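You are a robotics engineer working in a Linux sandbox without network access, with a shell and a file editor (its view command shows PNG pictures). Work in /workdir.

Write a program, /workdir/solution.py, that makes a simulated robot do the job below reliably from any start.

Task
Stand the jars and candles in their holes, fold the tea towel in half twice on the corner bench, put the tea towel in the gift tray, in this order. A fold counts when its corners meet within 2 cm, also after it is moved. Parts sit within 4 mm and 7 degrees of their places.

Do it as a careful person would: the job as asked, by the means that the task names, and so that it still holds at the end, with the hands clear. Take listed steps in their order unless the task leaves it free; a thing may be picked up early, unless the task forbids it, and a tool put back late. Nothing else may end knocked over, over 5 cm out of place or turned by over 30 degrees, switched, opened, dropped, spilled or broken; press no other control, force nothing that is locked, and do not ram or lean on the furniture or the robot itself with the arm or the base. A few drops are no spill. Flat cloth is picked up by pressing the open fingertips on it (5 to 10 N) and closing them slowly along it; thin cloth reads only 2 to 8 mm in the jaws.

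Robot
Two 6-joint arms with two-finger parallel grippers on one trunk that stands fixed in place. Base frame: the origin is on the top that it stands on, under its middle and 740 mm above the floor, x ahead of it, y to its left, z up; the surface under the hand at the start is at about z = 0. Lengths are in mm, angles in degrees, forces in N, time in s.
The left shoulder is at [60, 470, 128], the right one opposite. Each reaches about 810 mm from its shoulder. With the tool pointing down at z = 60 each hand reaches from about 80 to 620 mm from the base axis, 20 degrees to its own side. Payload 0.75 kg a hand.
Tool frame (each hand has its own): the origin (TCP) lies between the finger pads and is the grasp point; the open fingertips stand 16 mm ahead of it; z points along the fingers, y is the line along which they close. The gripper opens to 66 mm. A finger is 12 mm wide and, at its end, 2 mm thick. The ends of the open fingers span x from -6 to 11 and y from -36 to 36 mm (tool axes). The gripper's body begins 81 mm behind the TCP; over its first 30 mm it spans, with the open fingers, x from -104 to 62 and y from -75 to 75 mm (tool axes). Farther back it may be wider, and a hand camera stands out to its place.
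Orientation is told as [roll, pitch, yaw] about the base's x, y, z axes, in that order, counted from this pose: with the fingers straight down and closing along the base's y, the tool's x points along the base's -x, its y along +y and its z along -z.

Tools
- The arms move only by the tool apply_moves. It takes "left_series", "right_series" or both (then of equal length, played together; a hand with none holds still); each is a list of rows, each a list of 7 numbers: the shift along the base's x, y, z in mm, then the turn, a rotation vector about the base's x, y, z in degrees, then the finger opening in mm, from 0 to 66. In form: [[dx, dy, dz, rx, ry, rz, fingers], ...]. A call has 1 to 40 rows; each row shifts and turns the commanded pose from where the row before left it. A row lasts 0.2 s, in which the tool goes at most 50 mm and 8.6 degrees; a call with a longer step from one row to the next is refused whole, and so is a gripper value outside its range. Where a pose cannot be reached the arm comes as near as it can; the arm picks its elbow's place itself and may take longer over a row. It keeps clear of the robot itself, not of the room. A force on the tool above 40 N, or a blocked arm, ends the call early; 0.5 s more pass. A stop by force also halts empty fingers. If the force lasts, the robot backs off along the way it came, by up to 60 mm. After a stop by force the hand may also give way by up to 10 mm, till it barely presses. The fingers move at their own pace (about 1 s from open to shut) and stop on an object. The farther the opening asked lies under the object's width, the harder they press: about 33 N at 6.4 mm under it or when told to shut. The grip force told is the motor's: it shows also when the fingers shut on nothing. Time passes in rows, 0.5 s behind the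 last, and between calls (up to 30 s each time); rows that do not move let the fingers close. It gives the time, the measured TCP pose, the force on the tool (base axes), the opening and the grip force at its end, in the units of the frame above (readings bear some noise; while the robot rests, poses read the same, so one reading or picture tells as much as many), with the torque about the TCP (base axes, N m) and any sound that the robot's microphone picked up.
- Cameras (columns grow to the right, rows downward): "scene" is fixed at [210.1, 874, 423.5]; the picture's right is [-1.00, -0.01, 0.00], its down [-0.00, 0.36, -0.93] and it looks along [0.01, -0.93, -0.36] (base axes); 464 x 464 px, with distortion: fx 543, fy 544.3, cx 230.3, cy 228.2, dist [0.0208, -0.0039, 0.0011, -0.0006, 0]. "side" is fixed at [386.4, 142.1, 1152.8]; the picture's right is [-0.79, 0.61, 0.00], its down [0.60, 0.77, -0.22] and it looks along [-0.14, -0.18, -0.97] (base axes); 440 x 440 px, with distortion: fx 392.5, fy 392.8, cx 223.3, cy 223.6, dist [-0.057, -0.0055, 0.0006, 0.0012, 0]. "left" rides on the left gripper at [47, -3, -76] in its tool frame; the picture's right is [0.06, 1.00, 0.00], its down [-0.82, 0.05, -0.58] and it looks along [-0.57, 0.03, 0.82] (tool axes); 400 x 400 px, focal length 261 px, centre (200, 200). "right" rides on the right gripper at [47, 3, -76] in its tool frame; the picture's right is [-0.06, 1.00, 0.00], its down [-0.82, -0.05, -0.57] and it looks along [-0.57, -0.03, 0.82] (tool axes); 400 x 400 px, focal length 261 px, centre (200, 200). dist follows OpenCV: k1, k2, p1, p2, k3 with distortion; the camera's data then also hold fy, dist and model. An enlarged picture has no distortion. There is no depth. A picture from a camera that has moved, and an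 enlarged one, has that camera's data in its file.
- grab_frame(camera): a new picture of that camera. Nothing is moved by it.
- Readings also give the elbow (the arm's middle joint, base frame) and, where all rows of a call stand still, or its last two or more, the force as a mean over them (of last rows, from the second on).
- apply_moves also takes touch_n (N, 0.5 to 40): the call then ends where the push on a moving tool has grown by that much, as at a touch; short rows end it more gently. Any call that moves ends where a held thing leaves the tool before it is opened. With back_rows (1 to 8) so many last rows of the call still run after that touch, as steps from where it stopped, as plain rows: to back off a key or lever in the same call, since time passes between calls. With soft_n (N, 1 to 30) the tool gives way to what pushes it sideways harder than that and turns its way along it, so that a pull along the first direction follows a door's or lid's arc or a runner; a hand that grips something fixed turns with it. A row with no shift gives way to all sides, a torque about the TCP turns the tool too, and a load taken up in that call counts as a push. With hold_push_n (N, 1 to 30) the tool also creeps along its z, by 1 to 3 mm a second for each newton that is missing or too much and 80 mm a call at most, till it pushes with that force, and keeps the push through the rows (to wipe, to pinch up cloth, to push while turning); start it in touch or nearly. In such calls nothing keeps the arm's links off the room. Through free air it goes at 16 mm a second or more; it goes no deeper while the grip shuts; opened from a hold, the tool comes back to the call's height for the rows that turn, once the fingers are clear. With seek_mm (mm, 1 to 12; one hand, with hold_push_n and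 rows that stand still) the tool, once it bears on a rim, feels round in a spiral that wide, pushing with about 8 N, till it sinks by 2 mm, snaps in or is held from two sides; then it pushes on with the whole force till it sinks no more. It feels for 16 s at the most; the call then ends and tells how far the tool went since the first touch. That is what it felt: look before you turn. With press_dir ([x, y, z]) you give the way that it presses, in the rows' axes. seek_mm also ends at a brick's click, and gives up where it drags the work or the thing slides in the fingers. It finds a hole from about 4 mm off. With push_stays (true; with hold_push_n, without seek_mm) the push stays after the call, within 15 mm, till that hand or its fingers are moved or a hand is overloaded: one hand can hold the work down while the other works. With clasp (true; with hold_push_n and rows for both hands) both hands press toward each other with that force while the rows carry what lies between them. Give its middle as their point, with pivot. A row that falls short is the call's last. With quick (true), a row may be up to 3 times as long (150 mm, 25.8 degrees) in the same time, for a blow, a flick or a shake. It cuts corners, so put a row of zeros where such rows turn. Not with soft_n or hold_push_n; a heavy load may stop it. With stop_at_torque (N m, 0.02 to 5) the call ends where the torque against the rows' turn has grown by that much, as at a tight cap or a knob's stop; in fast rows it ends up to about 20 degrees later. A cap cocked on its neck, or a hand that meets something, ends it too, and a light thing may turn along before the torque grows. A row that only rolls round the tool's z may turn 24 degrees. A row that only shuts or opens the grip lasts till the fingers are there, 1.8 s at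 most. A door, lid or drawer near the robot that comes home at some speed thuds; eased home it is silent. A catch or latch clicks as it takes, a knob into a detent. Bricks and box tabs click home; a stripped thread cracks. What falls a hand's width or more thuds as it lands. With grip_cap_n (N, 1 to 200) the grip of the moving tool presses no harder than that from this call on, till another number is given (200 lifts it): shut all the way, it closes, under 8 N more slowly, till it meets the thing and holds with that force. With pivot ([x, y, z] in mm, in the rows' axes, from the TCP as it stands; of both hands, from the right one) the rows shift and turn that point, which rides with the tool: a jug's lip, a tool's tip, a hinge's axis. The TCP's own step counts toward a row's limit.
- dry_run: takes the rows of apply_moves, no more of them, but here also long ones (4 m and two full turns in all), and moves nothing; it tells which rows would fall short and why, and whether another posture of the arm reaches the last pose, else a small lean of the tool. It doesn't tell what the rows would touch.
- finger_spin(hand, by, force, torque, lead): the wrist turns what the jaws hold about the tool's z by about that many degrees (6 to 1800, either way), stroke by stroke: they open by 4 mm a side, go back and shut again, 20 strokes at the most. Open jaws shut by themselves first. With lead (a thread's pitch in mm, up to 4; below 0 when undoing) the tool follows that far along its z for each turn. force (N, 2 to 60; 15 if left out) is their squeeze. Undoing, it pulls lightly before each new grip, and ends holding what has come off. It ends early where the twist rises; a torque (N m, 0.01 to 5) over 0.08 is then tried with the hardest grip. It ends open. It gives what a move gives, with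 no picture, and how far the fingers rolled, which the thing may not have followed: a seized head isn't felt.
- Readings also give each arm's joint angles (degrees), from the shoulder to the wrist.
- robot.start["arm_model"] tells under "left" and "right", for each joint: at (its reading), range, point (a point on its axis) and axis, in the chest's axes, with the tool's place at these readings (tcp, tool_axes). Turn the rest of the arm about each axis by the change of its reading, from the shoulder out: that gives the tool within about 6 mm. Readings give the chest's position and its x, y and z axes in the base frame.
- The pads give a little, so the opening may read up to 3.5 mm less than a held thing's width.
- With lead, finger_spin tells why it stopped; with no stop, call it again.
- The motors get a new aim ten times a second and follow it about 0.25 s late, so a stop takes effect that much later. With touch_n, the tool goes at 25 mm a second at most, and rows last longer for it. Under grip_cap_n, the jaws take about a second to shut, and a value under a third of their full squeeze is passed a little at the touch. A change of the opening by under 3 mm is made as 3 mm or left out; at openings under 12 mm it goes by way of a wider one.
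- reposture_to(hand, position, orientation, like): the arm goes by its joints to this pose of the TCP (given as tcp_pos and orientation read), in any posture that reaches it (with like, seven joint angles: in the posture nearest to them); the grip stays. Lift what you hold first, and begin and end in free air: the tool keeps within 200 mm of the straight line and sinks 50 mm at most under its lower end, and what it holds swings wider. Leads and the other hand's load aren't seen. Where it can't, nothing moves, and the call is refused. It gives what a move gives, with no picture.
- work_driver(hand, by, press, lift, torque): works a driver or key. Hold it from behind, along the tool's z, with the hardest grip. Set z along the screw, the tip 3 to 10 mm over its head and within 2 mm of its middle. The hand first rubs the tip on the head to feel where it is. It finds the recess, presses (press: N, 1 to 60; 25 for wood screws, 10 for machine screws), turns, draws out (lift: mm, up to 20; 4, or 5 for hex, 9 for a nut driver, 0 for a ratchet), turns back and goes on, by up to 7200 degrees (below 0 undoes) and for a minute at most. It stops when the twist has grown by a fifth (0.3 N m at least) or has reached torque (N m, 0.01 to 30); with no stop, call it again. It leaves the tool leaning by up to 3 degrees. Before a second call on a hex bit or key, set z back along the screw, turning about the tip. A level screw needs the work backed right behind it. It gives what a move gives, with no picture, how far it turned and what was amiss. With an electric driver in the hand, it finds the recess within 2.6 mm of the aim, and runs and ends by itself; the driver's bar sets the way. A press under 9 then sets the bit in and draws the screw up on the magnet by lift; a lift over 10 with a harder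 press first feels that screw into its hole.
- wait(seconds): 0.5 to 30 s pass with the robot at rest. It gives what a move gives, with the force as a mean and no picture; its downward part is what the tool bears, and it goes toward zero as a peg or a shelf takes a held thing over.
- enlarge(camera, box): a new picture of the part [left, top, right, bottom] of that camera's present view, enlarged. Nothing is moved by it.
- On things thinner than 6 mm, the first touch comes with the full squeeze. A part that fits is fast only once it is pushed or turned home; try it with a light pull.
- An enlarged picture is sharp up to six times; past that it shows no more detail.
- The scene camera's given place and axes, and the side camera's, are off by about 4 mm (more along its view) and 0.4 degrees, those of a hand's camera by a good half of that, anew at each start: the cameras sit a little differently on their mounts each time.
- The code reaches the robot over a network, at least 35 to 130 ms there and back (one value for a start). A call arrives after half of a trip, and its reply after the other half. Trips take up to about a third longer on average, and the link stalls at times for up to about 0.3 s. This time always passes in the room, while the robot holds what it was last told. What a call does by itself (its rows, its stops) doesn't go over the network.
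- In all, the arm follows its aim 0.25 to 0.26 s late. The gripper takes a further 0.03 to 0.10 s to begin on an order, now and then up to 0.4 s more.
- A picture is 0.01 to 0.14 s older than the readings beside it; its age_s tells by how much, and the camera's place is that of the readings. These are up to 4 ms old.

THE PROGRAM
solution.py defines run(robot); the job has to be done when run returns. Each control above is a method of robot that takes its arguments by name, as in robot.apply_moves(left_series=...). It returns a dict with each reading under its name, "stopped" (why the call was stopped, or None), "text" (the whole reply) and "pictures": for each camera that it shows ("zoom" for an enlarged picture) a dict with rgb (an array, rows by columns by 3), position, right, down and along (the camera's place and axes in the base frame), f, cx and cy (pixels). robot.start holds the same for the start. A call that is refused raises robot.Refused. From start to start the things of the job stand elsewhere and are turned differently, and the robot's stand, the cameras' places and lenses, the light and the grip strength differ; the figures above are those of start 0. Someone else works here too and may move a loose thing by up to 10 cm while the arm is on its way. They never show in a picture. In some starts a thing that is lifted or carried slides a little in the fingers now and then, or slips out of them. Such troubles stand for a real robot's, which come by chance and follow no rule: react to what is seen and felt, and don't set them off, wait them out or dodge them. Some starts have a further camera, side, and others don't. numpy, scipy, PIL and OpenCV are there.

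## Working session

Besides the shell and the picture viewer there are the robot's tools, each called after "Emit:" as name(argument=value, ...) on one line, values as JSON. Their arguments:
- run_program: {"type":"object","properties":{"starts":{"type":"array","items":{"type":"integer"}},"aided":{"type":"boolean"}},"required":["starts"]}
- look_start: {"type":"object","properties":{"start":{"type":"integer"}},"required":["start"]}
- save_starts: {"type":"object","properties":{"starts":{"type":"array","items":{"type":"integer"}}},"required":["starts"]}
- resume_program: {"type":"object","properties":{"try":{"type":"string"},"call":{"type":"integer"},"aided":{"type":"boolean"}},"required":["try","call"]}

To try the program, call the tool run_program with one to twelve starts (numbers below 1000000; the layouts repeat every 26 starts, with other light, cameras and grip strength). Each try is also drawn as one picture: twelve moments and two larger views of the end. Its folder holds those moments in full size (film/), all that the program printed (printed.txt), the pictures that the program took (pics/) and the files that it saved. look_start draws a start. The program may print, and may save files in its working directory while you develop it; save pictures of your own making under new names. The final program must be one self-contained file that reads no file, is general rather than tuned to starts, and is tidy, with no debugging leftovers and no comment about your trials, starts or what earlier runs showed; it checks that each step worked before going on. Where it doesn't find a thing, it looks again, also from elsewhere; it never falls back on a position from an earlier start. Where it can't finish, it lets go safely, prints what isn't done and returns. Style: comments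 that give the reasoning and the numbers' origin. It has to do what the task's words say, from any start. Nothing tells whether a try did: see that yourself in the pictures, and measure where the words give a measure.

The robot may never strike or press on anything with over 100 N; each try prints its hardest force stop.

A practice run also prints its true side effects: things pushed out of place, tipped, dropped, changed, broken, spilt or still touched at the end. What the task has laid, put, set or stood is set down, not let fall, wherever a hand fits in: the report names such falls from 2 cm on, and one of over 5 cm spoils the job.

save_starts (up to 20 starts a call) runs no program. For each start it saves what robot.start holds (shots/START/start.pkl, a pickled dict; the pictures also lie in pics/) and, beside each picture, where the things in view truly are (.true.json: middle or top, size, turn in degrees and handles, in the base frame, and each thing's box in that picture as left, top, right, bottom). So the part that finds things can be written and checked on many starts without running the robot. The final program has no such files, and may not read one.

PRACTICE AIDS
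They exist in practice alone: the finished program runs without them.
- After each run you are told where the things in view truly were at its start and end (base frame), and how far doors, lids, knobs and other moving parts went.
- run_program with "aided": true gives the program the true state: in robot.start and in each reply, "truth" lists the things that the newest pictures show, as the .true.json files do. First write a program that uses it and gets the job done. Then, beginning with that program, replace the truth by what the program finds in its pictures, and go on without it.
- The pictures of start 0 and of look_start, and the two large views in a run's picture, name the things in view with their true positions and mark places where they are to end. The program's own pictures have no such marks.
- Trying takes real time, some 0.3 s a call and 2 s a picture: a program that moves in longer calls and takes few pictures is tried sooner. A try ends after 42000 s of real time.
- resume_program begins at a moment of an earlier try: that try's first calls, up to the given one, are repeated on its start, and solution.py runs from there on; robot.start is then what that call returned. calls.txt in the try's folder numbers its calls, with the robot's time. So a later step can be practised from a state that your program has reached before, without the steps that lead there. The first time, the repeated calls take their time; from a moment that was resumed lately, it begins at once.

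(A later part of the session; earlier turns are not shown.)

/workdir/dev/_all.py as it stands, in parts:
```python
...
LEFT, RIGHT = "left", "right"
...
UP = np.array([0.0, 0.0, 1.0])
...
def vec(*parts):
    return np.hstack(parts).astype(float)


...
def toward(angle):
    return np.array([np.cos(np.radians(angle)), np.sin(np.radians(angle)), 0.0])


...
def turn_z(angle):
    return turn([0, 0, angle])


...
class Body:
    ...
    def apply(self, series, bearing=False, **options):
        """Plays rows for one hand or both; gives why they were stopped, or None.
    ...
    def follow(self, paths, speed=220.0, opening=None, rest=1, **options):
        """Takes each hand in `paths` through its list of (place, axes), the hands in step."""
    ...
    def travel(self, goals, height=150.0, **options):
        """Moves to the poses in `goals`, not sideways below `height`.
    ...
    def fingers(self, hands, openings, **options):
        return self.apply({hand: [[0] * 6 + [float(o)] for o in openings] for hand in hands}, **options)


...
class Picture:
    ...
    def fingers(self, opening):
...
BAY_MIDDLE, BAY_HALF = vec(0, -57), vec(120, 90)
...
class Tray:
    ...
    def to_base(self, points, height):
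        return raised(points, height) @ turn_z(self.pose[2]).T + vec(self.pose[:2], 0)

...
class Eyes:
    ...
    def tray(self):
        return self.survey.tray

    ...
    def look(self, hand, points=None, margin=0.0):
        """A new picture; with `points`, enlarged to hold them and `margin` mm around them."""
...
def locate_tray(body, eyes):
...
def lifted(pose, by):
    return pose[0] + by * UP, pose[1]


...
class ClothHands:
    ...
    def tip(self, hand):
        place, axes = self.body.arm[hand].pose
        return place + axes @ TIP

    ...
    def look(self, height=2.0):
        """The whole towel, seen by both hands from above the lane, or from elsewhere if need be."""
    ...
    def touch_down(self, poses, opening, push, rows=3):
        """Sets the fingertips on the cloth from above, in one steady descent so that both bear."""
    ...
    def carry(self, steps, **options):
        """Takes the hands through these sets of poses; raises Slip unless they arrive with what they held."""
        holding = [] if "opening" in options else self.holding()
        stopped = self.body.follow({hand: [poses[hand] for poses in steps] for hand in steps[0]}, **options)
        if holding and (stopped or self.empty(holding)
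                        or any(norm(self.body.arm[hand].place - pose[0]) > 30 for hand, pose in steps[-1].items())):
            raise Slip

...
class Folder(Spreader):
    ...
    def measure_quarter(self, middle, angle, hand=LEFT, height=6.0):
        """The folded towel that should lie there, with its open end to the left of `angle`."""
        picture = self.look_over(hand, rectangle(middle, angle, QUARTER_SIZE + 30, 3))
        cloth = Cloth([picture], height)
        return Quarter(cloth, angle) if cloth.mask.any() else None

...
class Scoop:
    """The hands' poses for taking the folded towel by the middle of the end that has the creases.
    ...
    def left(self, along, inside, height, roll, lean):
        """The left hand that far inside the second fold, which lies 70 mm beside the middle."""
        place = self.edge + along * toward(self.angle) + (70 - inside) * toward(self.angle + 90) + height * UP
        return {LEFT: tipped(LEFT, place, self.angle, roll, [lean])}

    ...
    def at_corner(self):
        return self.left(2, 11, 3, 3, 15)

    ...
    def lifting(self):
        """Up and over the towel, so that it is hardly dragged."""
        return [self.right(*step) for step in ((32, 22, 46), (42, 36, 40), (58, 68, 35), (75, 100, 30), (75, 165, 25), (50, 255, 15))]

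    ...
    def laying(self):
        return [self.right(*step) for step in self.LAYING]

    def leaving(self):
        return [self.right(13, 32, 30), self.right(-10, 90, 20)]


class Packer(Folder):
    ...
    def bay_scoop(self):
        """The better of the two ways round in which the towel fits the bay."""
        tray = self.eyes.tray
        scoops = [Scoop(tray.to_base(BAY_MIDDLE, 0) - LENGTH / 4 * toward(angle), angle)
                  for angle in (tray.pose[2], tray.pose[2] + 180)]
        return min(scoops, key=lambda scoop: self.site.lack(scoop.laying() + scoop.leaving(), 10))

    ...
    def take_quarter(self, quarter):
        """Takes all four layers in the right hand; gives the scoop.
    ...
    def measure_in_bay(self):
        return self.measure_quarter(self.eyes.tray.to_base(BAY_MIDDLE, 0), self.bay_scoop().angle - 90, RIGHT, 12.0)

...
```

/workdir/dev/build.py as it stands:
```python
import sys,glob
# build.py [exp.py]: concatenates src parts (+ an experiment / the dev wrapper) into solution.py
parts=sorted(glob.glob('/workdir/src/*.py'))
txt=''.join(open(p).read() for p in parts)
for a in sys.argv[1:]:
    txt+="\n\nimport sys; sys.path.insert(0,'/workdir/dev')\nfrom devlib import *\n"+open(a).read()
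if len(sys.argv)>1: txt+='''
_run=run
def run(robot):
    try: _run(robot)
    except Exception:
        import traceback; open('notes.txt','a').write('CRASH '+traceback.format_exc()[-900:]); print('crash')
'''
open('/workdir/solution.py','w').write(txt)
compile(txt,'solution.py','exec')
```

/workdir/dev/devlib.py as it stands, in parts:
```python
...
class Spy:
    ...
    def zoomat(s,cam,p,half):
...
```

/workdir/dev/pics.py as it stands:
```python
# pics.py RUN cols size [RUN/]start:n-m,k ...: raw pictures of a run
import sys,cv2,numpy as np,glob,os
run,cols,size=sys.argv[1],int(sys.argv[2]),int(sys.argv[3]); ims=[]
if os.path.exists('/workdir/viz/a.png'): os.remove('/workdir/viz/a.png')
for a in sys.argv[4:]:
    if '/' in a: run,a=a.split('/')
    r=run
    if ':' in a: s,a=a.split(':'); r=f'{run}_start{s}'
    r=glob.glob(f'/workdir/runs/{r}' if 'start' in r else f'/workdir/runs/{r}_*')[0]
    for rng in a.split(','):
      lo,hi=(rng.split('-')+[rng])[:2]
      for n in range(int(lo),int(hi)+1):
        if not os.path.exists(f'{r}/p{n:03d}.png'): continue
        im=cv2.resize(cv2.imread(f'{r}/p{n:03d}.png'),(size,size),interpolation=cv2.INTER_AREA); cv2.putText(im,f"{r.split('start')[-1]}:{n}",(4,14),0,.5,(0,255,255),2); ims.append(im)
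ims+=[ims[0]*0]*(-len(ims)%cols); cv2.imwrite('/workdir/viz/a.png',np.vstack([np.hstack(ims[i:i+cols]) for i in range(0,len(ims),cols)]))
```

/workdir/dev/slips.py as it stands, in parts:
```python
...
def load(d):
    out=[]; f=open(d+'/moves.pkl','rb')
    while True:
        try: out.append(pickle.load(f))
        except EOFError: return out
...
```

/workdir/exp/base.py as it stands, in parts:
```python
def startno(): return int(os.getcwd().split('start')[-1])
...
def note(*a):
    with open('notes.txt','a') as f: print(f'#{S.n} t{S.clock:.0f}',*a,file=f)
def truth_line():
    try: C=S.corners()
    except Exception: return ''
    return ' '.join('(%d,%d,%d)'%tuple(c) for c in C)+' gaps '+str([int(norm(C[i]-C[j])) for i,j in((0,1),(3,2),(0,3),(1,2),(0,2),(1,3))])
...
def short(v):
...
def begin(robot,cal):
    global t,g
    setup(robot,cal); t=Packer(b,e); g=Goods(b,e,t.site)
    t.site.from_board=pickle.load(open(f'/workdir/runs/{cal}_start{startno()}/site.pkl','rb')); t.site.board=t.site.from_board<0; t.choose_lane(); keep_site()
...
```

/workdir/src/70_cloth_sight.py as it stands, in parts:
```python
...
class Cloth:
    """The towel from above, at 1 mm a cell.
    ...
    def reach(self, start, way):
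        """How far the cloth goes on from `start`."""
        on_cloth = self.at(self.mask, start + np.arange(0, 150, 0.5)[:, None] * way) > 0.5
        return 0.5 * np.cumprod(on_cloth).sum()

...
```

View /workdir/start0/pics/000_side.png

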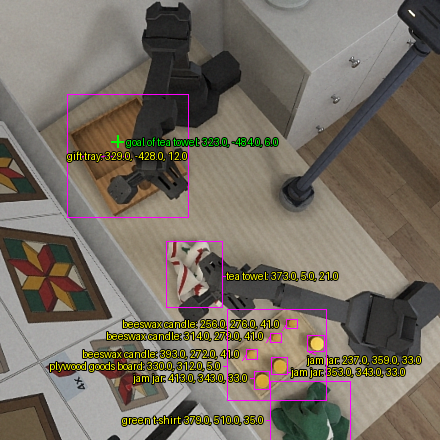

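```bash
cd /workdir && cat >> exp/base.py <<'EOF'
def last_seen(run,call):
    import re
    l=[x for x in open(f'/workdir/runs/{run}_start{startno()}/notes.txt') if ('QUARTER' in x or ' HALF ' in x) and int(x.split()[0][1:])<=call][-1]
    m=re.search(r"\((-?\d+),(-?\d+),0\)(?:', |a)(-?\d+)",l); return 'QUARTER' in l,vec(float(m.group(1)),float(m.group(2)),0),float(m.group(3))
EOF
cat > exp/e7.py <<'EOF'
def run(robot):
    begin(robot,'134'); t.has_hung=True
    _,m,a=last_seen('134',{52:391,69:428}[startno()])
    q=t.measure_quarter(m,a); locate_tray(b,e)
    if startno()==52:
        scoop=t.take_quarter(q); bay=t.bay_scoop()
        def peek(p):
            S.zoomat('scene',p,170); note('R',short(t.tip(RIGHT)),truth_line())
        for st in scoop.lifting():
            t.carry([st],speed=100); peek(q.middle+100*UP)
        steps=bay.laying(); b.travel(steps[0],speed=140,rest=4); p=e.tray.to_base(BAY_MIDDLE,0)+90*UP; peek(p)
        for st in steps[1:]:
            t.carry([st],speed=90); peek(p)
        b.fingers([RIGHT],[24]); t.carry(bay.leaving(),speed=60); t.measure_in_bay()
    else:
        scoop=Scoop(q.crease,q.angle+90); p=scoop.edge+50*toward(scoop.angle+90)+10*UP
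        def peek():
            S.zoomat('scene',p,55); S.grab_frame(camera='left')
            note('L',short(turn_z(-scoop.angle)@(t.tip(LEFT)-scoop.edge)),L.opening,truth_line())
        S.zoomat('scene',p,55)
        t.touch_down(scoop.at_corner(),40,6); peek()
        for o in (32,24,16,0):
            b.apply({LEFT:[vec(toward(scoop.angle)*(4 if o else 8),0,0,0,o).tolist()]},hold_push_n=6); peek()
EOF
python3 dev/build.py exp/base.py exp/e7.py
```

```text
(no output)
```

Emit:
resume_program(try="134_start69", call=428, aided=true)

```text
start 69: the program ran to its end; ended at 753 s after 24 calls; force stops 0; side effects: tea towel is still touched; picture: runs/135_start69/film.png
truly, at the start (base frame, mm): gift tray middle [362.0, -348.0, 12.0], turned -8.0 degrees; jam jar middle [308.0, 301.0, 33.0], turned -92.0 degrees; jam jar middle [382.0, 298.0, 33.0], turned -92.0 degrees; jam jar middle [456.0, 296.0, 33.0], turned -92.0 degrees; beeswax candle middle [305.0, 233.0, 41.0], turned -92.0 degrees; beeswax candle middle [407.0, 242.0, 41.0], turned -120.0 degrees; beeswax candle middle [475.0, 240.0, 41.0], turned -57.0 degrees; tea towel middle [435.0, -110.0, 24.0], its own corners [[457.0, -2.0, 1.0], [385.0, -119.0, 1.0], [444.0, -226.0, 25.0], [543.0, -23.0, 4.0]], 23% lying open; corner bench top [350.0, -72.0, 0.0], turned -90.0 degrees; gift tray top [355.0, -405.0, 6.0], turned -8.0 degrees; plywood goods board middle [381.0, 267.0, 5.0], turned -92.0 degrees; green t-shirt middle [428.0, 460.0, 35.0], its own corners (two of the hem, then the upper outer ends) [[331.0, 439.0, 2.0], [421.0, 425.0, 1.0], [500.0, 389.0, 1.0], [394.0, 558.0, 1.0]], the middle of its top edge [526.0, 499.0, 8.0], 22% lying open
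truly, at the end (base frame, mm): gift tray middle [366.0, -399.0, 12.0], turned -8.0 degrees; jam jar middle [456.0, -289.0, 33.0], turned 87.0 degrees; jam jar middle [309.0, -268.0, 33.0], turned -179.0 degrees; jam jar middle [383.0, -278.0, 33.0], turned 162.0 degrees; beeswax candle middle [449.0, -348.0, 41.0], turned -178.0 degrees; beeswax candle middle [300.0, -327.0, 41.0], turned 163.0 degrees; beeswax candle middle [374.0, -338.0, 41.0], turned -133.0 degrees; tea towel middle [427.0, 24.0, 4.0], its own corners [[532.0, -13.0, 2.0], [531.0, -20.0, 2.0], [527.0, -24.0, 3.0], [524.0, -21.0, 5.0]], 26% lying open; corner bench top [350.0, -72.0, 0.0], turned -90.0 degrees; gift tray top [358.0, -455.0, 6.0], turned -8.0 degrees; plywood goods board middle [381.0, 267.0, 5.0], turned -92.0 degrees; green t-shirt middle [428.0, 460.0, 35.0], its own corners (two of the hem, then the upper outer ends) [[331.0, 439.0, 2.0], [421.0, 425.0, 1.0], [500.0, 389.0, 1.0], [394.0, 558.0, 1.0]], the middle of its top edge [526.0, 499.0, 8.0], 22% lying open
```

Emit:
resume_program(try="134_start52", call=391, aided=true)

```text
start 52: the program ran to its end; ended at 724 s after 66 calls; force stops 0; side effects: none; picture: runs/136_start52/film.png
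truly, at the start (base frame, mm): gift tray middle [329.0, -428.0, 12.0], turned -6.0 degrees; jam jar middle [237.0, 359.0, 33.0], turned 2.0 degrees; jam jar middle [353.0, 343.0, 33.0], turned -19.0 degrees; jam jar middle [413.0, 343.0, 33.0], turned -90.0 degrees; beeswax candle middle [256.0, 276.0, 41.0], turned -90.0 degrees; beeswax candle middle [314.0, 279.0, 41.0], turned 149.0 degrees; beeswax candle middle [393.0, 272.0, 41.0], turned -135.0 degrees; tea towel middle [373.0, 5.0, 21.0], its own corners [[387.0, 121.0, 2.0], [318.0, -9.0, 1.0], [394.0, -110.0, 1.0], [404.0, 79.0, 1.0]], 24% lying open; corner bench top [300.0, -22.0, 0.0], turned -90.0 degrees; gift tray top [323.0, -484.0, 6.0], turned -6.0 degrees; plywood goods board middle [330.0, 312.0, 5.0], turned -90.0 degrees; green t-shirt middle [378.0, 510.0, 35.0], its own corners (two of the hem, then the upper outer ends) [[281.0, 489.0, 2.0], [371.0, 475.0, 1.0], [450.0, 439.0, 1.0], [344.0, 608.0, 1.0]], the middle of its top edge [476.0, 549.0, 8.0], 22% lying open
truly, at the end (base frame, mm): gift tray middle [331.0, -425.0, 12.0], turned -6.0 degrees; jam jar middle [419.0, -313.0, 33.0], turned 177.0 degrees; jam jar middle [270.0, -296.0, 33.0], turned -103.0 degrees; jam jar middle [344.0, -303.0, 33.0], turned -106.0 degrees; beeswax candle middle [264.0, -355.0, 41.0], turned -170.0 degrees; beeswax candle middle [338.0, -364.0, 41.0], turned 57.0 degrees; beeswax candle middle [412.0, -372.0, 41.0], turned 120.0 degrees; tea towel middle [322.0, -477.0, 10.0], its own corners [[236.0, -405.0, 7.0], [233.0, -416.0, 8.0], [231.0, -407.0, 8.0], [227.0, -418.0, 13.0]], 27% lying open; corner bench top [300.0, -22.0, 0.0], turned -90.0 degrees; gift tray top [324.0, -482.0, 6.0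], turned -6.0 degrees; plywood goods board middle [328.0, 313.0, 5.0], turned -90.0 degrees; green t-shirt middle [378.0, 510.0, 35.0], its own corners (two of the hem, then the upper outer ends) [[281.0, 489.0, 2.0], [371.0, 475.0, 1.0], [450.0, 439.0, 1.0], [344.0, 608.0, 1.0]], the middle of its top edge [476.0, 549.0, 8.0], 22% lying open
```

```bash
cd /workdir; cut -c1-220 runs/136_start52/notes.txt; cut -c1-120 runs/135_start69/notes.txt; ls runs/136_start52/p*.png | wc -l; python3 dev/pics.py 136 6 300 52:5-22
```

```text
#2 t645 QUARTER [1] ('(400,56,0)', -80, 139, 201, 0.95) (512,10,1) (511,6,4) (509,2,8) (508,5,9) gaps [5, 3, 10, 6, 11, 5]
#31 t690 take_quarter Quarter -> Scoop open 23.8 4.0
#34 t691 R (334,46,24) (511,12,1) (511,8,4) (509,4,7) (508,7,9) gaps [5, 3, 9, 5, 10, 5]
#36 t693 R (346,47,38) (512,12,1) (511,8,4) (509,4,7) (508,7,9) gaps [5, 3, 10, 5, 10, 5]
#38 t694 R (363,50,68) (512,12,1) (511,8,4) (509,4,7) (508,7,9) gaps [5, 3, 10, 5, 10, 5]
#40 t695 R (378,53,99) (509,11,1) (508,7,4) (507,3,7) (506,6,9) gaps [5, 3, 9, 5, 10, 5]
#42 t697 R (377,53,165) (437,-1,1) (437,-4,3) (435,-8,4) (440,-2,1) gaps [3, 8, 3, 4, 7, 4]
#44 t699 R (355,47,253) (348,1,71) (367,1,72) (367,-6,77) (372,0,77) gaps [19, 7, 24, 8, 21, 7]
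#45 t705 REACH right row 26: joint 5 at its end (1 is at the shoulder); short by 19.0 mm an
#46 t705 R (172,-451,259) (160,-401,83) (147,-407,83) (146,-398,87) (142,-406,87) gaps [14, 8, 19, 9, 14, 6]
#48 t706 R (152,-463,201) (159,-401,82) (150,-408,82) (152,-401,82) (135,-405,82) gaps [11, 17, 24, 7, 7, 15]
#50 t708 R (195,-463,177) (153,-398,82) (150,-405,82) (152,-399,82) (137,-408,82) gaps [7, 17, 18, 6, 1, 13]
#52 t709 R (233,-469,166) (199,-397,10) (186,-416,13) (180,-400,15) (153,-420,87) gaps [23, 79, 92, 17, 19, 81]
#54 t711 R (269,-472,153) (195,-396,14) (185,-416,16) (182,-399,15) (161,-413,47) gaps [22, 40, 50, 17, 13, 39]
#56 t712 R (306,-480,129) (233,-404,7) (230,-415,8) (225,-404,8) (219,-416,13) gaps [11, 14, 19, 12, 8, 12]
#58 t714 R (340,-480,95) (233,-404,7) (230,-415,8) (226,-405,8) (221,-417,13) gaps [11, 13, 18, 10, 7, 10]
#60 t715 R (372,-483,49) (233,-404,7) (230,-415,8) (225,-405,8) (220,-418,14) gaps [11, 15, 20, 11, 8, 12]
#62 t717 R (393,-488,20) (236,-405,7) (233,-416,8) (231,-407,8) (227,-418,14) gaps [11, 13, 17, 9, 5, 8]
#66 t724 QUARTER [21] ('(323,-479,0)', 445, 145, 203, 0.94) (236,-405,7) (233,-416,8) (231,-407,8) (227,-418,13) gaps [11, 12, 16, 9, 5, 8]
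#2 t738 QUARTER [1] ('(421,28,0)', -79, 140, 204, 0.96) (532,-13,2) (531,-21,2) (527,-24,3) (524,-21,5) gaps [8, 4, 11, 
#12 t748 L (2,57,7) 39.6 (532,-13,2) (531,-21,2) (527,-24,3) (524,-21,5) gaps [8, 4, 11, 5, 12, 7]
#15 t750 L (5,57,7) 31.4 (532,-13,2) (531,-21,2) (527,-24,3) (524,-21,5) gaps [8, 4, 11, 5, 12, 7]
#18 t750 L (8,58,7) 23.7 (532,-13,2) (531,-21,2) (527,-24,3) (524,-21,5) gaps [8, 4, 11, 5, 12, 7]
#21 t751 L (12,58,7) 15.5 (532,-13,2) (531,-20,2) (527,-24,3) (524,-21,5) gaps [7, 4, 11, 5, 12, 7]
#24 t753 L (20,58,7) 0.0 (532,-13,2) (531,-20,2) (527,-24,3) (524,-21,5) gaps [7, 4, 11, 5, 12, 7]
21
```

View /workdir/viz/a.png

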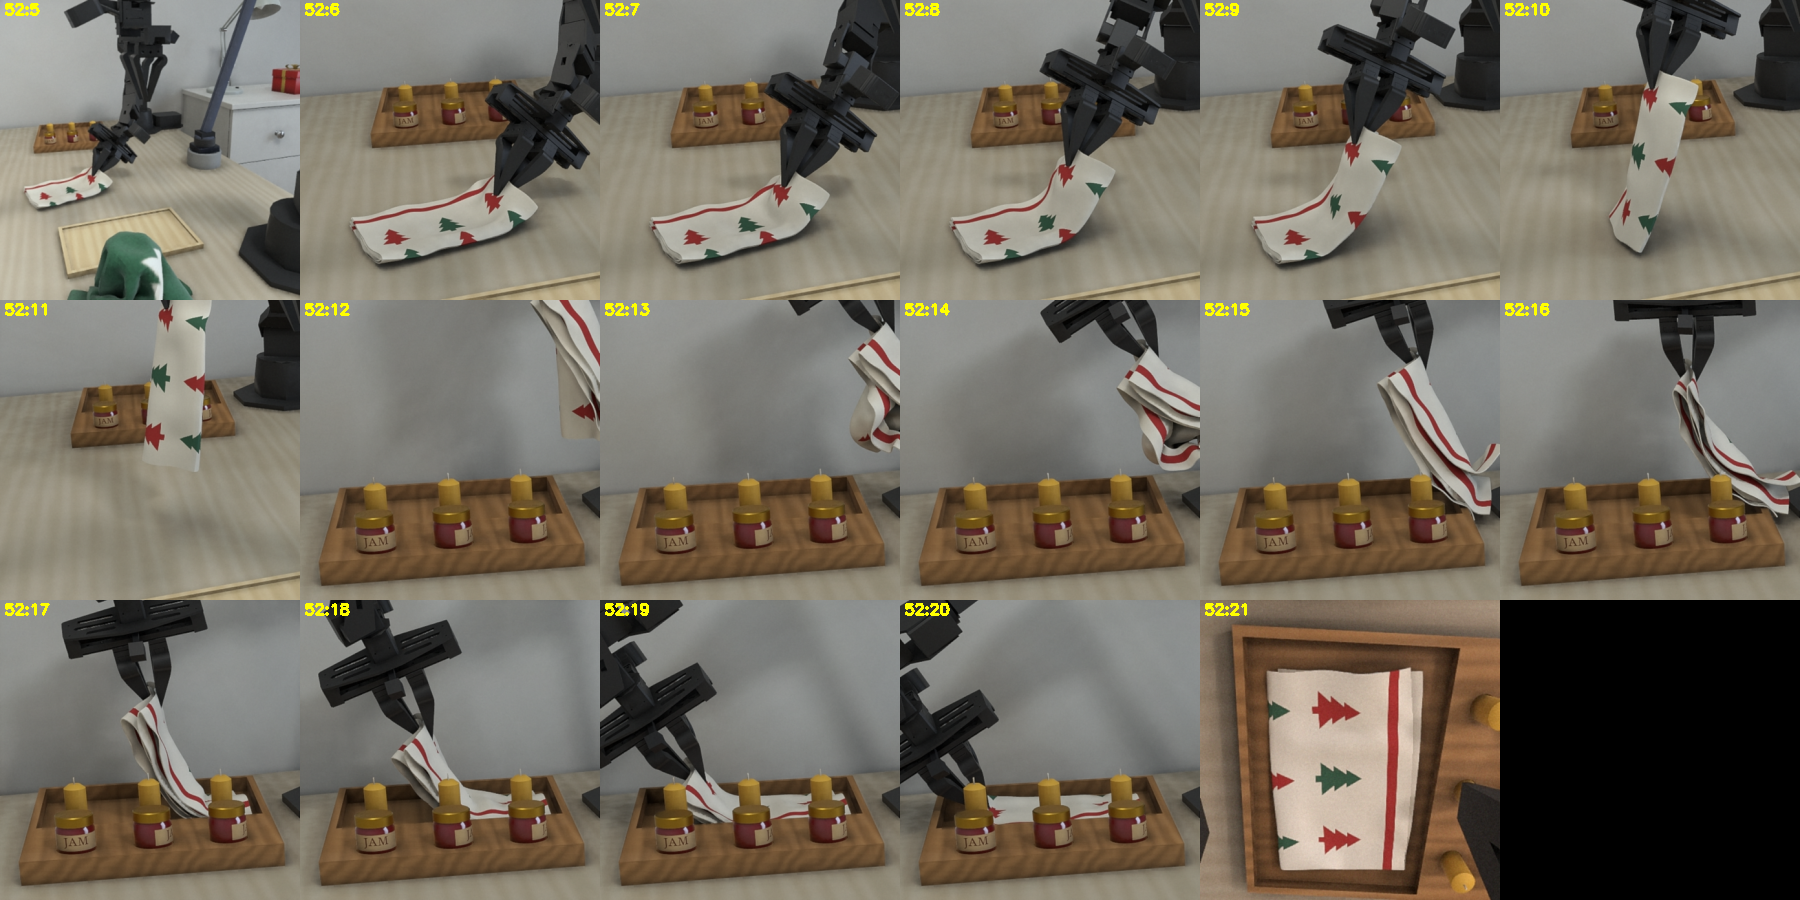

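```bash
cd /workdir && ls runs/135_start69/p*.png | wc -l; python3 dev/pics.py 135 4 400 69:1,4-14
```

```text
14
```

View /workdir/viz/a.png

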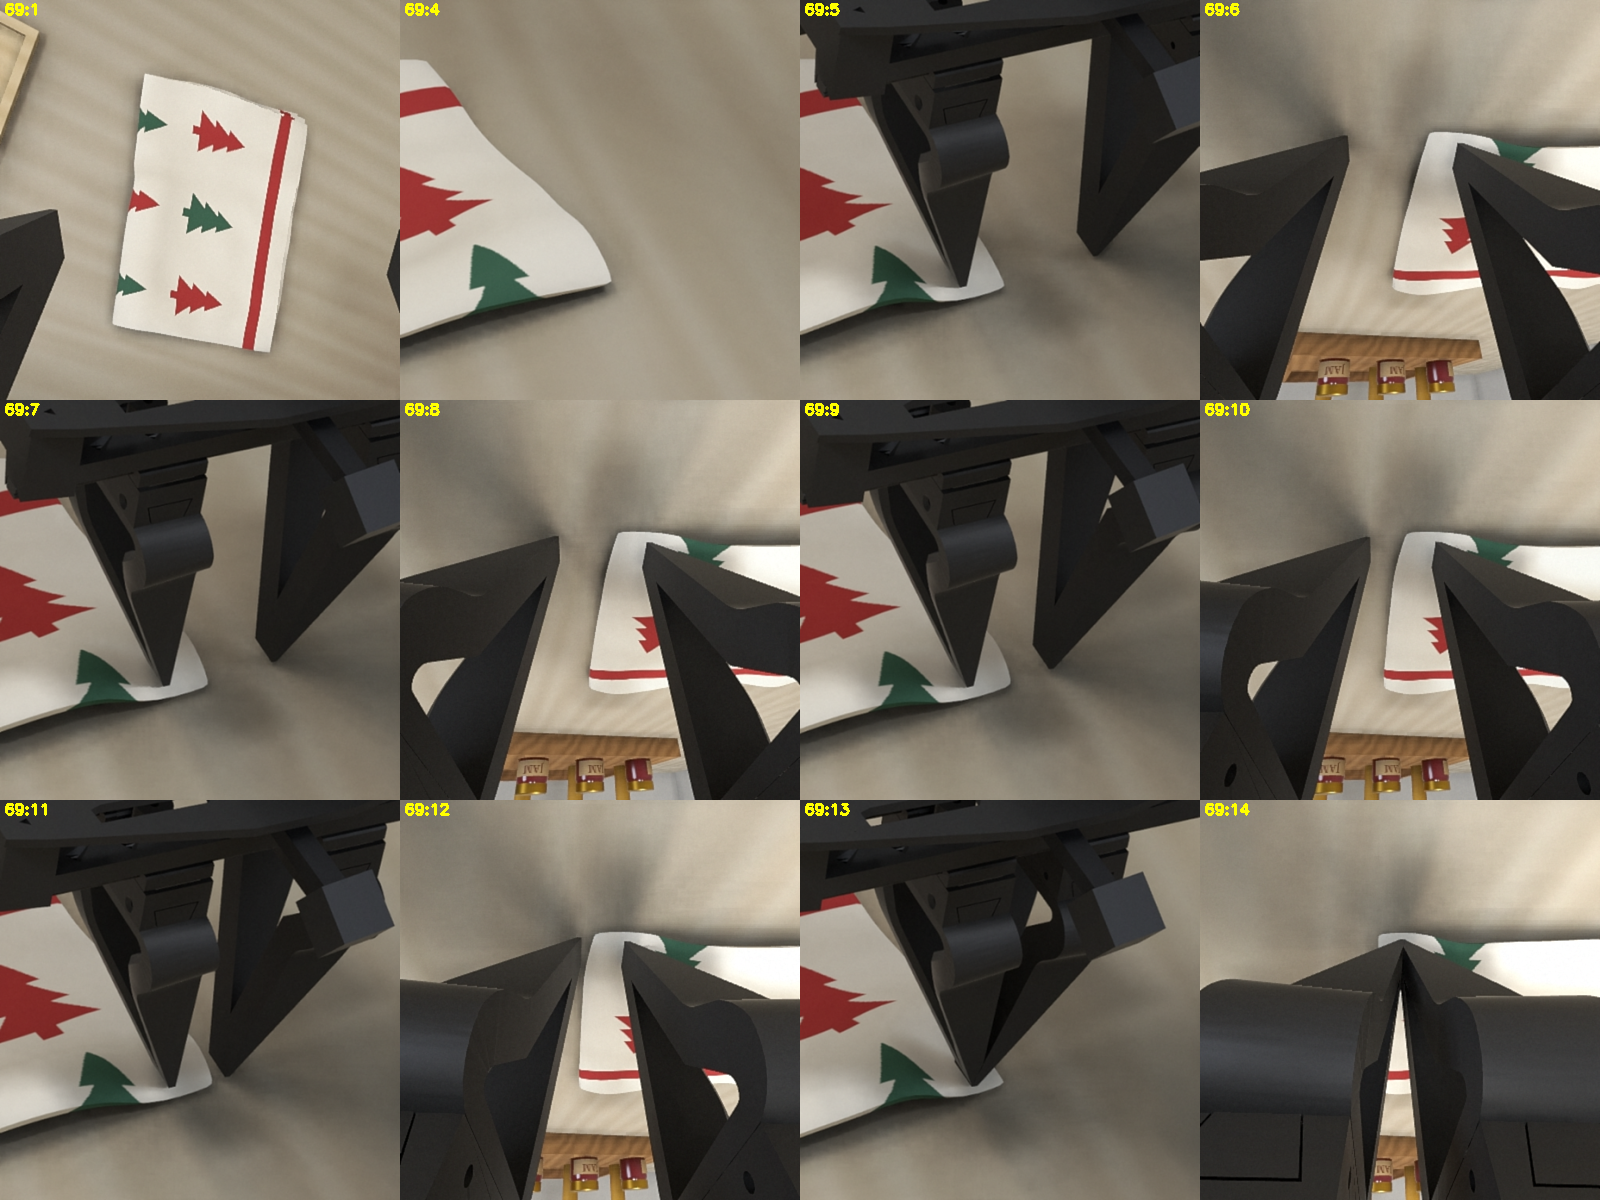

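```bash
cd /workdir && sed -n 1,125p src/70_cloth_sight.py; sed -n 1,60p src/45_eyes.py
```

```text
# ---------------------------------------------------------------- seeing the towel

# The towel and its print, measured in pictures: a stripe along each long edge, and six columns
# of three trees between them, which all point across the towel the same way.
LENGTH, WIDTH = 390.0, 270.0
STRIPE_INSET, STRIPE_WIDTH = 18.6, 10.0
TREE_COLUMNS, TREE_ROWS = 32.5 + 65.0 * np.arange(6), -68.5 + 66.0 * np.arange(3)
HALF_TREE = np.array([[26, 0], [11, 8.7], [10.4, 4.4], [-1, 12.3], [-1.7, 6.9], [-13.8, 16], [-13.7, 3.3], [-19, 3.1]])
TREE = np.vstack([HALF_TREE, HALF_TREE[:0:-1] * [1, -1]])
TREE_AREA = 665.0


def border(mask):
    """The cells along the mask's longest outline, anticlockwise."""
    return max(cv2.findContours(mask.astype(np.uint8), cv2.RETR_EXTERNAL, cv2.CHAIN_APPROX_NONE)[0], key=len)[::-1, 0]


def smooth_mean(image, weight, sigma):
    """The weighted mean around each cell; worked out at an eighth of the size, for speed."""
    small = lambda full: blur(cv2.resize(full.astype(np.float32), None, fx=1 / 8, fy=1 / 8,
                                         interpolation=cv2.INTER_AREA), sigma / 8)
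    overall = (image * weight).sum() / max(weight.sum(), 1)
    return cv2.resize((small(image * weight) + 1e-3 * overall) / (small(weight) + 1e-3), image.shape[::-1])


def cloth_colours(picture, plan, height):
    """Per cell: how white it is (0 on the bench, 1 on the towel), and whether it is red or green."""
    seen = plan.draw(picture.lens, shrink(picture.free, 2), height) > 0.99
    warmth, yellow, redness, light = (plan.draw(picture.lens, channel, height) for channel in (
        blur(picture.warmth, 0.6), picture.yellow, picture.redness, picture.light))
    red = seen & (yellow < -0.45) & (redness > 0.4) & (light > 14)
    green = seen & (yellow > 0.25) & (redness < -0.22) & (warmth < 0) & (light > 14)
    pale = seen & (abs(yellow) < 0.15) & (abs(warmth) < 0.25) & (light > 45)
    # White and bench differ little, and by the light: both are measured here, in and around the
    # print, from which hardly any white lies farther than 40 mm.
    away = distance_to((red | green) & (blur(pale, 12) > 0.3))
    plain, white = pale & (away > 40) & (abs(warmth) < 0.09), pale & (away > 6) & (away < 12)
    blue = plan.draw(picture.lens, blur(picture.rgb[..., 2], 0.5), height)

    def toward_white(channel, bench, usual):
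        above = channel - smooth_mean(channel, bench, 40)
        return above / (max(np.median(above[white]), usual / 2) if white.sum() > 300 else usual)

    cool = toward_white(-warmth, plain & (warmth > smooth_mean(warmth, plain, 40) - 0.04), 0.1)
    bright = toward_white(np.log(blue + 3), plain & (blue > 0.97 * smooth_mean(blue, plain, 40)), 0.3)
    # Shade warms the white, yet leaves it brighter than the bench; only folds are darker than that.
    # Where it is overexposed, it has no colour to go by.
    whiteness = np.maximum(cool, (cool + np.minimum(bright, 1)) / 2) * (pale & (away < 75))
    whiteness[seen & (light > 245) & (blue > 205) & (away < 40)] = 1
    # Both inks are dark in blue, and their true edge lies halfway down to that.
    dark = seen & (blue < 0.62 * cv2.dilate(cv2.erode(blue, disc(1)), disc(7)))
    red, green = (shrink(ink, 2) | dark & grow(ink, 2) for ink in (red, green))
    return np.dstack([whiteness, red, green]), seen


class Cloth:
    """The towel from above, at 1 mm a cell.

    Each cell comes from the picture that shows it finest, or from the `favoured` hand's if that shows it."""

    plan = Plan((20, -620), (640, 480), 1.0)

    def __init__(self, pictures, height=2.0, favoured=None):
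        colours, best = np.zeros(self.plan.shape + (3,), np.float32), np.zeros(self.plan.shape)
        for picture in pictures:
            if not hasattr(picture, "drawn"):
                offset = self.plan.points(height) - picture.lens.place
                drawn, seen = cloth_colours(picture, self.plan, height)
                picture.drawn = drawn, seen * picture.lens.focal * abs(offset[..., 2]) / (offset ** 2).sum(2)
            fineness = picture.drawn[1] * (100 if picture.hand == favoured else 1)
            colours[fineness > best] = picture.drawn[0][fineness > best]
            best = np.maximum(best, fineness)
        self.pictures = pictures
        self.seen = best > 0
        self.whiteness, red, green = colours[..., 0], colours[..., 1] > 0, colours[..., 2] > 0
        white = grow(shrink(self.whiteness > 0.5, 1), 1)
        ink = (red | green) & grow(white, 20)
        whole = pieces(grow(shrink(shrink(grow(white | ink, 5), 5), 2), 2), 2000)
        whole = max(whole, key=lambda piece: min((piece & ink).sum(), (piece & white).sum()), default=white & False)
        self.mask = ndimage.binary_fill_holes(whole)
        self.red, self.ink = red & grow(self.mask, 2), ink & grow(self.mask, 2)

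    def at(self, mask, points):
        return sample(mask.astype(np.float32), self.plan.cell(points))

    def distance(self, points):
        return sample(distance_to(self.mask), self.plan.cell(points), 200.0)

    @property
    def middle(self):
        return vec(self.plan.xy[self.mask].mean(0), 0)

    @property
    def rim(self):
        return raised(self.plan.place(border(self.mask)), 0)

    def farthest_from(self, place):
        rim = self.rim
        return rim[np.linalg.norm(rim - place, axis=1).argmax()]

    @property
    def span(self):
        end = self.farthest_from(self.middle)
        return norm(self.farthest_from(end) - end)

    @property
    def whole(self):
        return self.mask.any() and not (grow(self.mask, 5) & ~self.seen).any()

    def stripes(self):
        """The red that has smooth sides, as a tree has not, or is longer than a tree."""
        found = np.zeros_like(self.red)
        for piece in pieces(self.red, 150):
            cells = np.argwhere(piece).astype(np.float32)
            _, sides, _ = cv2.minAreaRect(cells)
            thick = distance_to(~piece).max()
            if max(sides) > 58 or (max(sides) > 26 and thick < 8 and len(cells) > 1.45 * thick * max(sides)):
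                found |= piece
        return found

    def trees(self):
        """Place and heading of each tree that shows whole and undistorted, so on flat cloth."""
        stencil = Plan((-45, -45), (45, 45), 0.5)


# ---------------------------------------------------------------- the hand cameras

CAMERA_PLACE = {LEFT: vec(47, -3, -76), RIGHT: vec(47, 3, -76)}
# The middle of what the open fingers leave clear in a hand camera's picture, in tool axes.
CLEAR_VIEW = unit(vec(-0.38, 0, 0.92))


def looking_at(hand, eye, target, facing):
    """The tool pose with the camera at `eye` and `target` in clear view, its far side toward `facing`."""
    axes = tool_axes(facing)
    now, wanted = axes @ CLEAR_VIEW, unit(target - eye)
    axes = turn(unit(np.cross(now, wanted)) * np.degrees(np.arccos(np.clip(now @ wanted, -1, 1)))) @ axes
    return eye - axes @ CAMERA_PLACE[hand], axes


class Eyes:
    """Takes the hand cameras' pictures, and keeps the tray and the arms' errors up to date by them."""

    def __init__(self, body):
        self.body, self.robot = body, body.robot
        self.survey = Survey(body)
        self.mount, self.room, self.tint = {}, {}, dict.fromkeys(HANDS)
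        for hand in HANDS:
            shot = self.robot.start["pictures"][hand]
            told = Rotation.from_matrix(np.array([shot["right"], shot["down"], shot["along"]]).T).as_matrix()
            self.mount[hand] = [CAMERA_PLACE[hand].copy(), body.arm[hand].read_axes.T @ told]
            picture = self.picture(hand, shot)
            self.measure_mount(picture)
            clear = np.pad(~picture.fingers(66), 1)
            self.room[hand] = (ndimage.distance_transform_edt(clear) - ndimage.distance_transform_edt(~clear))[1:-1, 1:-1]

    @property
    def tray(self):
        return self.survey.tray

    def measure_mount(self, picture):
        offset, share = camera_offset(picture)
        if share > 0.7:
            self.mount[picture.hand][0] += offset
        return share > 0.7

    def lens(self, hand, tool, shot):
        (place, axes), (mount_place, mount_axes) = tool, self.mount[hand]
        return Lens(place + axes @ mount_place, axes @ mount_axes, shot["f"], vec(shot["cx"], shot["cy"]))

    def picture(self, hand, shot):
        arm = self.body.arm[hand]
        picture = Picture(hand, shot["rgb"], self.lens(hand, arm.pose, shot), arm.pose, arm.opening, self.tint[hand])
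        picture.shot, picture.read_pose = shot, (arm.read_place, arm.read_axes)
        return picture

    def refresh(self, picture):
        picture.tool = self.body.arm[picture.hand].bias.true_pose(*picture.read_pose)
        picture.lens = self.lens(picture.hand, picture.tool, picture.shot)

    def look(self, hand, points=None, margin=0.0):
        """A new picture; with `points`, enlarged to hold them and `margin` mm around them."""
        if points is not None:
```

```bash
cd /workdir && cat src/10_core.py | sed -n 1,170p; cat src/15_bias.py
```

```text
from itertools import combinations, product

import numpy as np
import cv2
from scipy import ndimage
from scipy.optimize import least_squares, linear_sum_assignment
from scipy.spatial.transform import Rotation, Slerp

# All lengths are in mm, all angles in degrees, all places in the base frame.

LEFT, RIGHT = "left", "right"
HANDS = (LEFT, RIGHT)
SIDE = {LEFT: 1, RIGHT: -1}
OTHER = {LEFT: RIGHT, RIGHT: LEFT}
UP = np.array([0.0, 0.0, 1.0])


class Trouble(Exception):
    """A step did not work, and trying it again did not help."""


class Slip(Exception):
    """A hand missed the towel or lost it."""


# ---------------------------------------------------------------- geometry

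def vec(*parts):
    return np.hstack(parts).astype(float)


def on_bench(v):
    return vec(v[:2], 0)


def norm(v):
    return float(np.linalg.norm(v))


def unit(v):
    return np.asarray(v, float) / max(norm(v), 1e-9)


def wrap(angle):
    return (angle + 180.0) % 360.0 - 180.0


def heading(v):
    return float(np.degrees(np.arctan2(v[1], v[0])))


def toward(angle):
    return np.array([np.cos(np.radians(angle)), np.sin(np.radians(angle)), 0.0])


def turn(rotvec):
    return cv2.Rodrigues(np.radians(np.asarray(rotvec, float)))[0]


def rotvec(matrix):
    return Rotation.from_matrix(matrix).as_rotvec(degrees=True)


def turn_y(angle):
    return turn([0, angle, 0])


def turn_z(angle):
    return turn([0, 0, angle])


FINGERS_DOWN = np.diag([-1.0, 1.0, -1.0])


def tool_axes(yaw, lean=0.0):
    """Tool axes with the hand camera facing `yaw` and the fingers leaning that way by `lean`.

    The lean is about the closing line, so both fingertips stay at one height."""
    return turn_z(yaw) @ turn_y(-lean) @ FINGERS_DOWN


# ---------------------------------------------------------------- arm kinematics

# From robot.start["arm_model"]: the elbow lies 300 mm along and 60 mm ahead of the upper arm,
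# the wrist's middle 300 mm beyond it and the TCP 200 mm beyond that.
SHOULDER = {hand: vec(60, 470 * SIDE[hand], 128) for hand in HANDS}
UPPER_ARM, FOREARM, HAND_LENGTH = vec(60, 0, 300), 300.0, 200.0
FINGERTIP = 16.0
# The joints' ranges with a margin. The shoulder leans back by 28 degrees at most, which keeps
# the elbow off the wall and the cabinet; the wrist stays off its singular straight posture.
JOINT_LOW = vec(-40, -28, 19, -145, 12, -168)
JOINT_HIGH = vec(115, 67, 163, 145, 122, 168)


def links(hand, q):
    """The axes of each link, and the places of elbow, wrist and TCP, at joint angles q."""
    s = -SIDE[hand]
    frames = [turn_z(s * q[0])]
    for step in (turn_y(q[1]), turn_y(q[2]), turn_z(s * q[3]), turn_y(q[4]), turn_z(s * q[5])):
        frames.append(frames[-1] @ step)
    elbow = SHOULDER[hand] + frames[1] @ UPPER_ARM
    wrist = elbow + FOREARM * frames[2][:, 2]
    return frames, elbow, wrist, wrist + HAND_LENGTH * frames[5][:, 2]


def joints(hand, place, axes):
    """Joint angles (elbow up) for a TCP pose; beyond reach, those of the stretched arm."""
    s = -SIDE[hand]
    w = place - HAND_LENGTH * axes[:, 2] - SHOULDER[hand]
    upper = norm(UPPER_ARM)
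    bend = np.arccos(np.clip((w @ w - upper ** 2 - FOREARM ** 2) / (2 * upper * FOREARM), -1, 1))
    rise = np.arctan2(np.hypot(w[0], w[1]), w[2]) - np.arctan2(
        FOREARM * np.sin(bend), upper + FOREARM * np.cos(bend))
    q1 = np.degrees(rise - np.arctan2(UPPER_ARM[0], UPPER_ARM[2]))
    pitch = np.degrees(rise + bend)
    m = (turn_z(heading(w)) @ turn_y(pitch)).T @ axes
    return vec(s * heading(w), q1, pitch - q1, s * heading(m[:, 2]),
               np.degrees(np.arccos(np.clip(m[2, 2], -1, 1))), s * heading((-m[2, 0], m[2, 1])))


def joint_margin(hand, place, axes):
    """Degrees left to the nearest end of a joint's range; below 0 if out of reach."""
    q = joints(hand, place, axes)
    return float(min((q - JOINT_LOW).min(), (JOINT_HIGH - q).min()))


def within_reach(hand, place, axes):
    """The pose, drawn level toward the shoulder as far as it takes to keep the elbow from straightening."""
    wrist = place - HAND_LENGTH * axes[:, 2] - SHOULDER[hand]
    beyond = norm(wrist[:2]) - np.sqrt(max(597 ** 2 - wrist[2] ** 2, 0))
    return place - max(beyond, 0) * unit(on_bench(wrist)), axes


def joint_lag(hand, q):
    """How far each joint's command stands from the joint: by weight, and either way by friction.

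    Fitted to resting readings: both grow with the lever of the links that a joint carries."""
    frames, *places = links(hand, q)
    elbow, wrist, tcp = ((place - SHOULDER[hand]) @ frames[0][:, 0] / 400 for place in places)
    outer = 0.77 * wrist + 0.23 * tcp
    sag = vec(0, 0.45 * elbow + 0.9 * outer, 0.55 * (outer - elbow), 0, 0, 0)
    return -sag, vec(0.1, 0.42, 0.1, 0.06, 0.2, 0.08) + vec(0, 0.47, 0.8, 0, 0, 0) * abs(sag)


# The hand as balls (x, y, z, radius) in tool axes, from the given sizes and from pictures: one shut
# finger from its tip on; then the rail, motor, hand camera, the wide mount opposite to it, and wrist.
FINGER_BALLS = np.array([[4, 1, 8, 9], [2, 10, -15, 17], [-2, 17, -42, 25]], float)
HAND_BALLS = np.array([[-10, 55, -75, 38], [-10, -55, -75, 38], [-12, 0, -80, 38], [-15, 0, -115, 42],
                       [48, 0, -78, 18], [-65, 0, -120, 25], [-100, 0, -110, 28], [0, 0, -160, 45],
                       [0, 0, -200, 45]], float)
# The trunk: a post 100 mm high, and a mast that leans back from it.
TRUNK_BALLS = np.array([[0, 0, z, 52] for z in (10, 45, 80)] + [[-0.3 * z, 0, 100 + z, 28] for z in range(30, 500, 35)])


def arm_balls(hand, place, axes, opening):
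    _, elbow, wrist, _ = links(hand, joints(hand, place, axes))
    finger = FINGER_BALLS + [0, opening / 2, 0, 0]
    own = np.vstack([finger, finger * [1, -1, 1, 1], HAND_BALLS])
    forearm = [vec(wrist + share * (elbow - wrist), 35) for share in np.linspace(0.15, 1, 7)]
    return np.vstack([np.c_[place + own[:, :3] @ axes.T, own[:, 3]], forearm])


def ball_gap(these, those):
    return float((np.linalg.norm(these[:, None, :3] - those[:, :3], axis=2) - these[:, 3:] - those[:, 3]).min())


def clearance(poses, opening=66.0):
    """The least gap that arms in these poses leave to each other and to the trunk."""
    balls = [arm_balls(hand, *pose, opening) for hand, pose in poses.items()]
    return min(ball_gap(these, those) for these, those in combinations(balls + [TRUNK_BALLS], 2))


# ---------------------------------------------------------------- the arms' hidden errors

def cross_matrix(v):
    return np.cross(np.eye(3), v)


class PoseBias:
    """The difference between where an arm reads its hand and where the hand truly is.

    Each link, and the arm's foot, may sit a little turned and shifted. That gives 63 terms:
    21 that turn the hand, 21 that shift it and 21 that shift it through the links' levers."""

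    SPREAD = vec([1.1] * 21, [1.8] * 21, [0.3] * 21)

    def __init__(self, hand):
        self.hand = hand
        self.terms = np.zeros(len(self.SPREAD))

    def effect(self, place, axes):
        """The matrix that takes the terms to the hand's turn and shift at this pose."""
        frames, elbow, wrist, tcp = links(self.hand, joints(self.hand, place, axes))
        frames = [np.eye(3)] + frames
        pivots = [SHOULDER[self.hand]] * 3 + [elbow] + [wrist] * 3
        levers = [np.radians(cross_matrix(pivot - tcp)) @ frame for pivot, frame in zip(pivots, frames)]
        none = np.zeros((3, 21))
        return np.block([[np.hstack(frames), none, none], [none, np.hstack(frames), np.hstack(levers)]])

    def true_pose(self, place, axes):
        error = self.effect(place, axes) @ self.terms
        return place + error[3:], turn(error[:3]) @ axes

    def read_pose(self, place, axes):
        pose = place, axes
        for _ in range(2):
            error = self.effect(*pose) @ self.terms
            pose = place - error[3:], turn(-error[:3]) @ axes
        return pose
```

```bash
cd /workdir && sed -n 140,175p src/70_cloth_sight.py | grep -n -A12 "def reach"; cat >> exp/base.py <<'EOF'
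def variant():
    import json
    q=json.load(open('/workdir/exp/queue.json')); json.dump(q[1:],open('/workdir/exp/queue.json','w')); note('VARIANT',q[0]); return q[0]
EOF
cat > exp/e8.py <<'EOF'
def run(robot):
    begin(robot,'134'); t.has_hung=True
    _,m,a=last_seen('134',{52:391,69:428,56:760}[startno()])
    anchor,inside,roll,op=variant()
    q=t.measure_quarter(m,a)
    scoop=Scoop(q.crease,q.angle+90); inw,left=toward(scoop.angle),toward(scoop.angle+90)
    b.travel({LEFT:lifted(scoop.at_corner()[LEFT],70)},opening=66,height=120)
    cloth=Cloth([e.look(LEFT)],4.0)
    d_al=np.median([25-cloth.reach(scoop.edge+25*inw+y*left,-inw) for y in (45,50,55)])
    d_ac=np.median([cloth.reach(scoop.edge+x*inw+40*left,left)-30 for x in (d_al+12,d_al+16,d_al+20)])
    note('shift',d_al,d_ac)
    scoop=Scoop(scoop.edge+d_al*inw+d_ac*left,scoop.angle)
    p=scoop.edge+50*left+15*UP+10*inw
    def peek():
        S.zoomat('scene',p,55); note('L',short(turn_z(-scoop.angle)@(t.tip(LEFT)-scoop.edge)),L.opening,truth_line())
    t.touch_down(scoop.left(anchor-op/2,inside,3,roll,15),op,6); peek()
    openings=[*range(op,11,-4),0]
    rows=[vec(inw*(x-y)/2,0,0,0,y).tolist() for x,y in zip(openings,openings[1:])]
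    if b.apply({LEFT:rows},hold_push_n=6): b.fingers([LEFT],[0,0])
    peek()
    b.follow(dict((h,[v]) for h,v in scoop.left(anchor+2,inside+6,42,-15,35).items()),speed=80); peek()
EOF
echo '[[24,11,3,40],[24,11,9,40],[30,11,9,44],[44,11,6,56]]' > exp/queue.json; python3 dev/build.py exp/base.py exp/e8.py
```

```text
28:    def reach(self, start, way):
29-        """How far the cloth goes on from `start`."""
30-        on_cloth = self.at(self.mask, start + np.arange(0, 150, 0.5)[:, None] * way) > 0.5
31-        return 0.5 * np.cumprod(on_cloth).sum()
32-
33-    def corners(self):
34-        """The ends of those stripes that have their hem open beside them and run out at the outline."""
35-        found = []
36-        for whole, order, side in product(self.stripe_lines(), (1, -1), (1, -1)):
```

Emit:
resume_program(try="134_start69", call=428, aided=true)

```text
start 69: the program ran to its end; ended at 752 s after 14 calls; force stops 0; side effects: none; picture: runs/137_start69/film.png
truly, at the start (base frame, mm): gift tray middle [362.0, -348.0, 12.0], turned -8.0 degrees; jam jar middle [308.0, 301.0, 33.0], turned -92.0 degrees; jam jar middle [382.0, 298.0, 33.0], turned -92.0 degrees; jam jar middle [456.0, 296.0, 33.0], turned -92.0 degrees; beeswax candle middle [305.0, 233.0, 41.0], turned -92.0 degrees; beeswax candle middle [407.0, 242.0, 41.0], turned -120.0 degrees; beeswax candle middle [475.0, 240.0, 41.0], turned -57.0 degrees; tea towel middle [435.0, -110.0, 24.0], its own corners [[457.0, -2.0, 1.0], [385.0, -119.0, 1.0], [444.0, -226.0, 25.0], [543.0, -23.0, 4.0]], 23% lying open; corner bench top [350.0, -72.0, 0.0], turned -90.0 degrees; gift tray top [355.0, -405.0, 6.0], turned -8.0 degrees; plywood goods board middle [381.0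, 267.0, 5.0], turned -92.0 degrees; green t-shirt middle [428.0, 460.0, 35.0], its own corners (two of the hem, then the upper outer ends) [[331.0, 439.0, 2.0], [421.0, 425.0, 1.0], [500.0, 389.0, 1.0], [394.0, 558.0, 1.0]], the middle of its top edge [526.0, 499.0, 8.0], 22% lying open
truly, at the end (base frame, mm): gift tray middle [366.0, -399.0, 12.0], turned -8.0 degrees; jam jar middle [456.0, -289.0, 33.0], turned 87.0 degrees; jam jar middle [309.0, -268.0, 33.0], turned -179.0 degrees; jam jar middle [383.0, -278.0, 33.0], turned 162.0 degrees; beeswax candle middle [449.0, -348.0, 41.0], turned -178.0 degrees; beeswax candle middle [300.0, -327.0, 41.0], turned 163.0 degrees; beeswax candle middle [374.0, -338.0, 41.0], turned -133.0 degrees; tea towel middle [428.0, 24.0, 4.0], its own corners [[532.0, -13.0, 2.0], [531.0, -21.0, 2.0], [527.0, -24.0, 3.0], [524.0, -21.0, 5.0]], 26% lying open; corner bench top [350.0, -72.0, 0.0], turned -90.0 degrees; gift tray top [358.0, -455.0, 6.0], turned -8.0 degrees; plywood goods board middle [381.0, 267.0, 5.0], turned -92.0 degrees; green t-shirt middle [428.0, 460.0, 35.0], its own corners (two of the hem, then the upper outer ends) [[331.0, 439.0, 2.0], [421.0, 425.0, 1.0], [500.0, 389.0, 1.0], [394.0, 558.0, 1.0]], the middle of its top edge [526.0, 499.0, 8.0], 22% lying open
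```

```bash
cd /workdir; cut -c1-150 runs/137_start69/notes.txt; cat runs/137_start69/printed.txt | tail -5
```

```text
#0 t736 VARIANT [24, 11, 3, 40]
#2 t738 QUARTER [1] ('(421,28,0)', -79, 140, 204, 0.96) (532,-13,2) (531,-21,2) (527,-24,3) (524,-21,5) gaps [8, 4, 11, 5, 12, 7]
#4 t742 shift 7.0 22.0
#10 t748 L (4,59,6) 39.6 (532,-13,2) (531,-21,2) (527,-24,3) (524,-21,5) gaps [8, 4, 11, 5, 12, 7]
#12 t750 L (16,61,6) 0.0 (532,-13,2) (531,-21,2) (527,-24,3) (524,-21,5) gaps [8, 4, 11, 5, 12, 7]
#14 t752 L (27,54,46) 0.0 (532,-13,2) (531,-21,2) (527,-24,3) (524,-21,5) gaps [8, 4, 11, 5, 12, 7]
```

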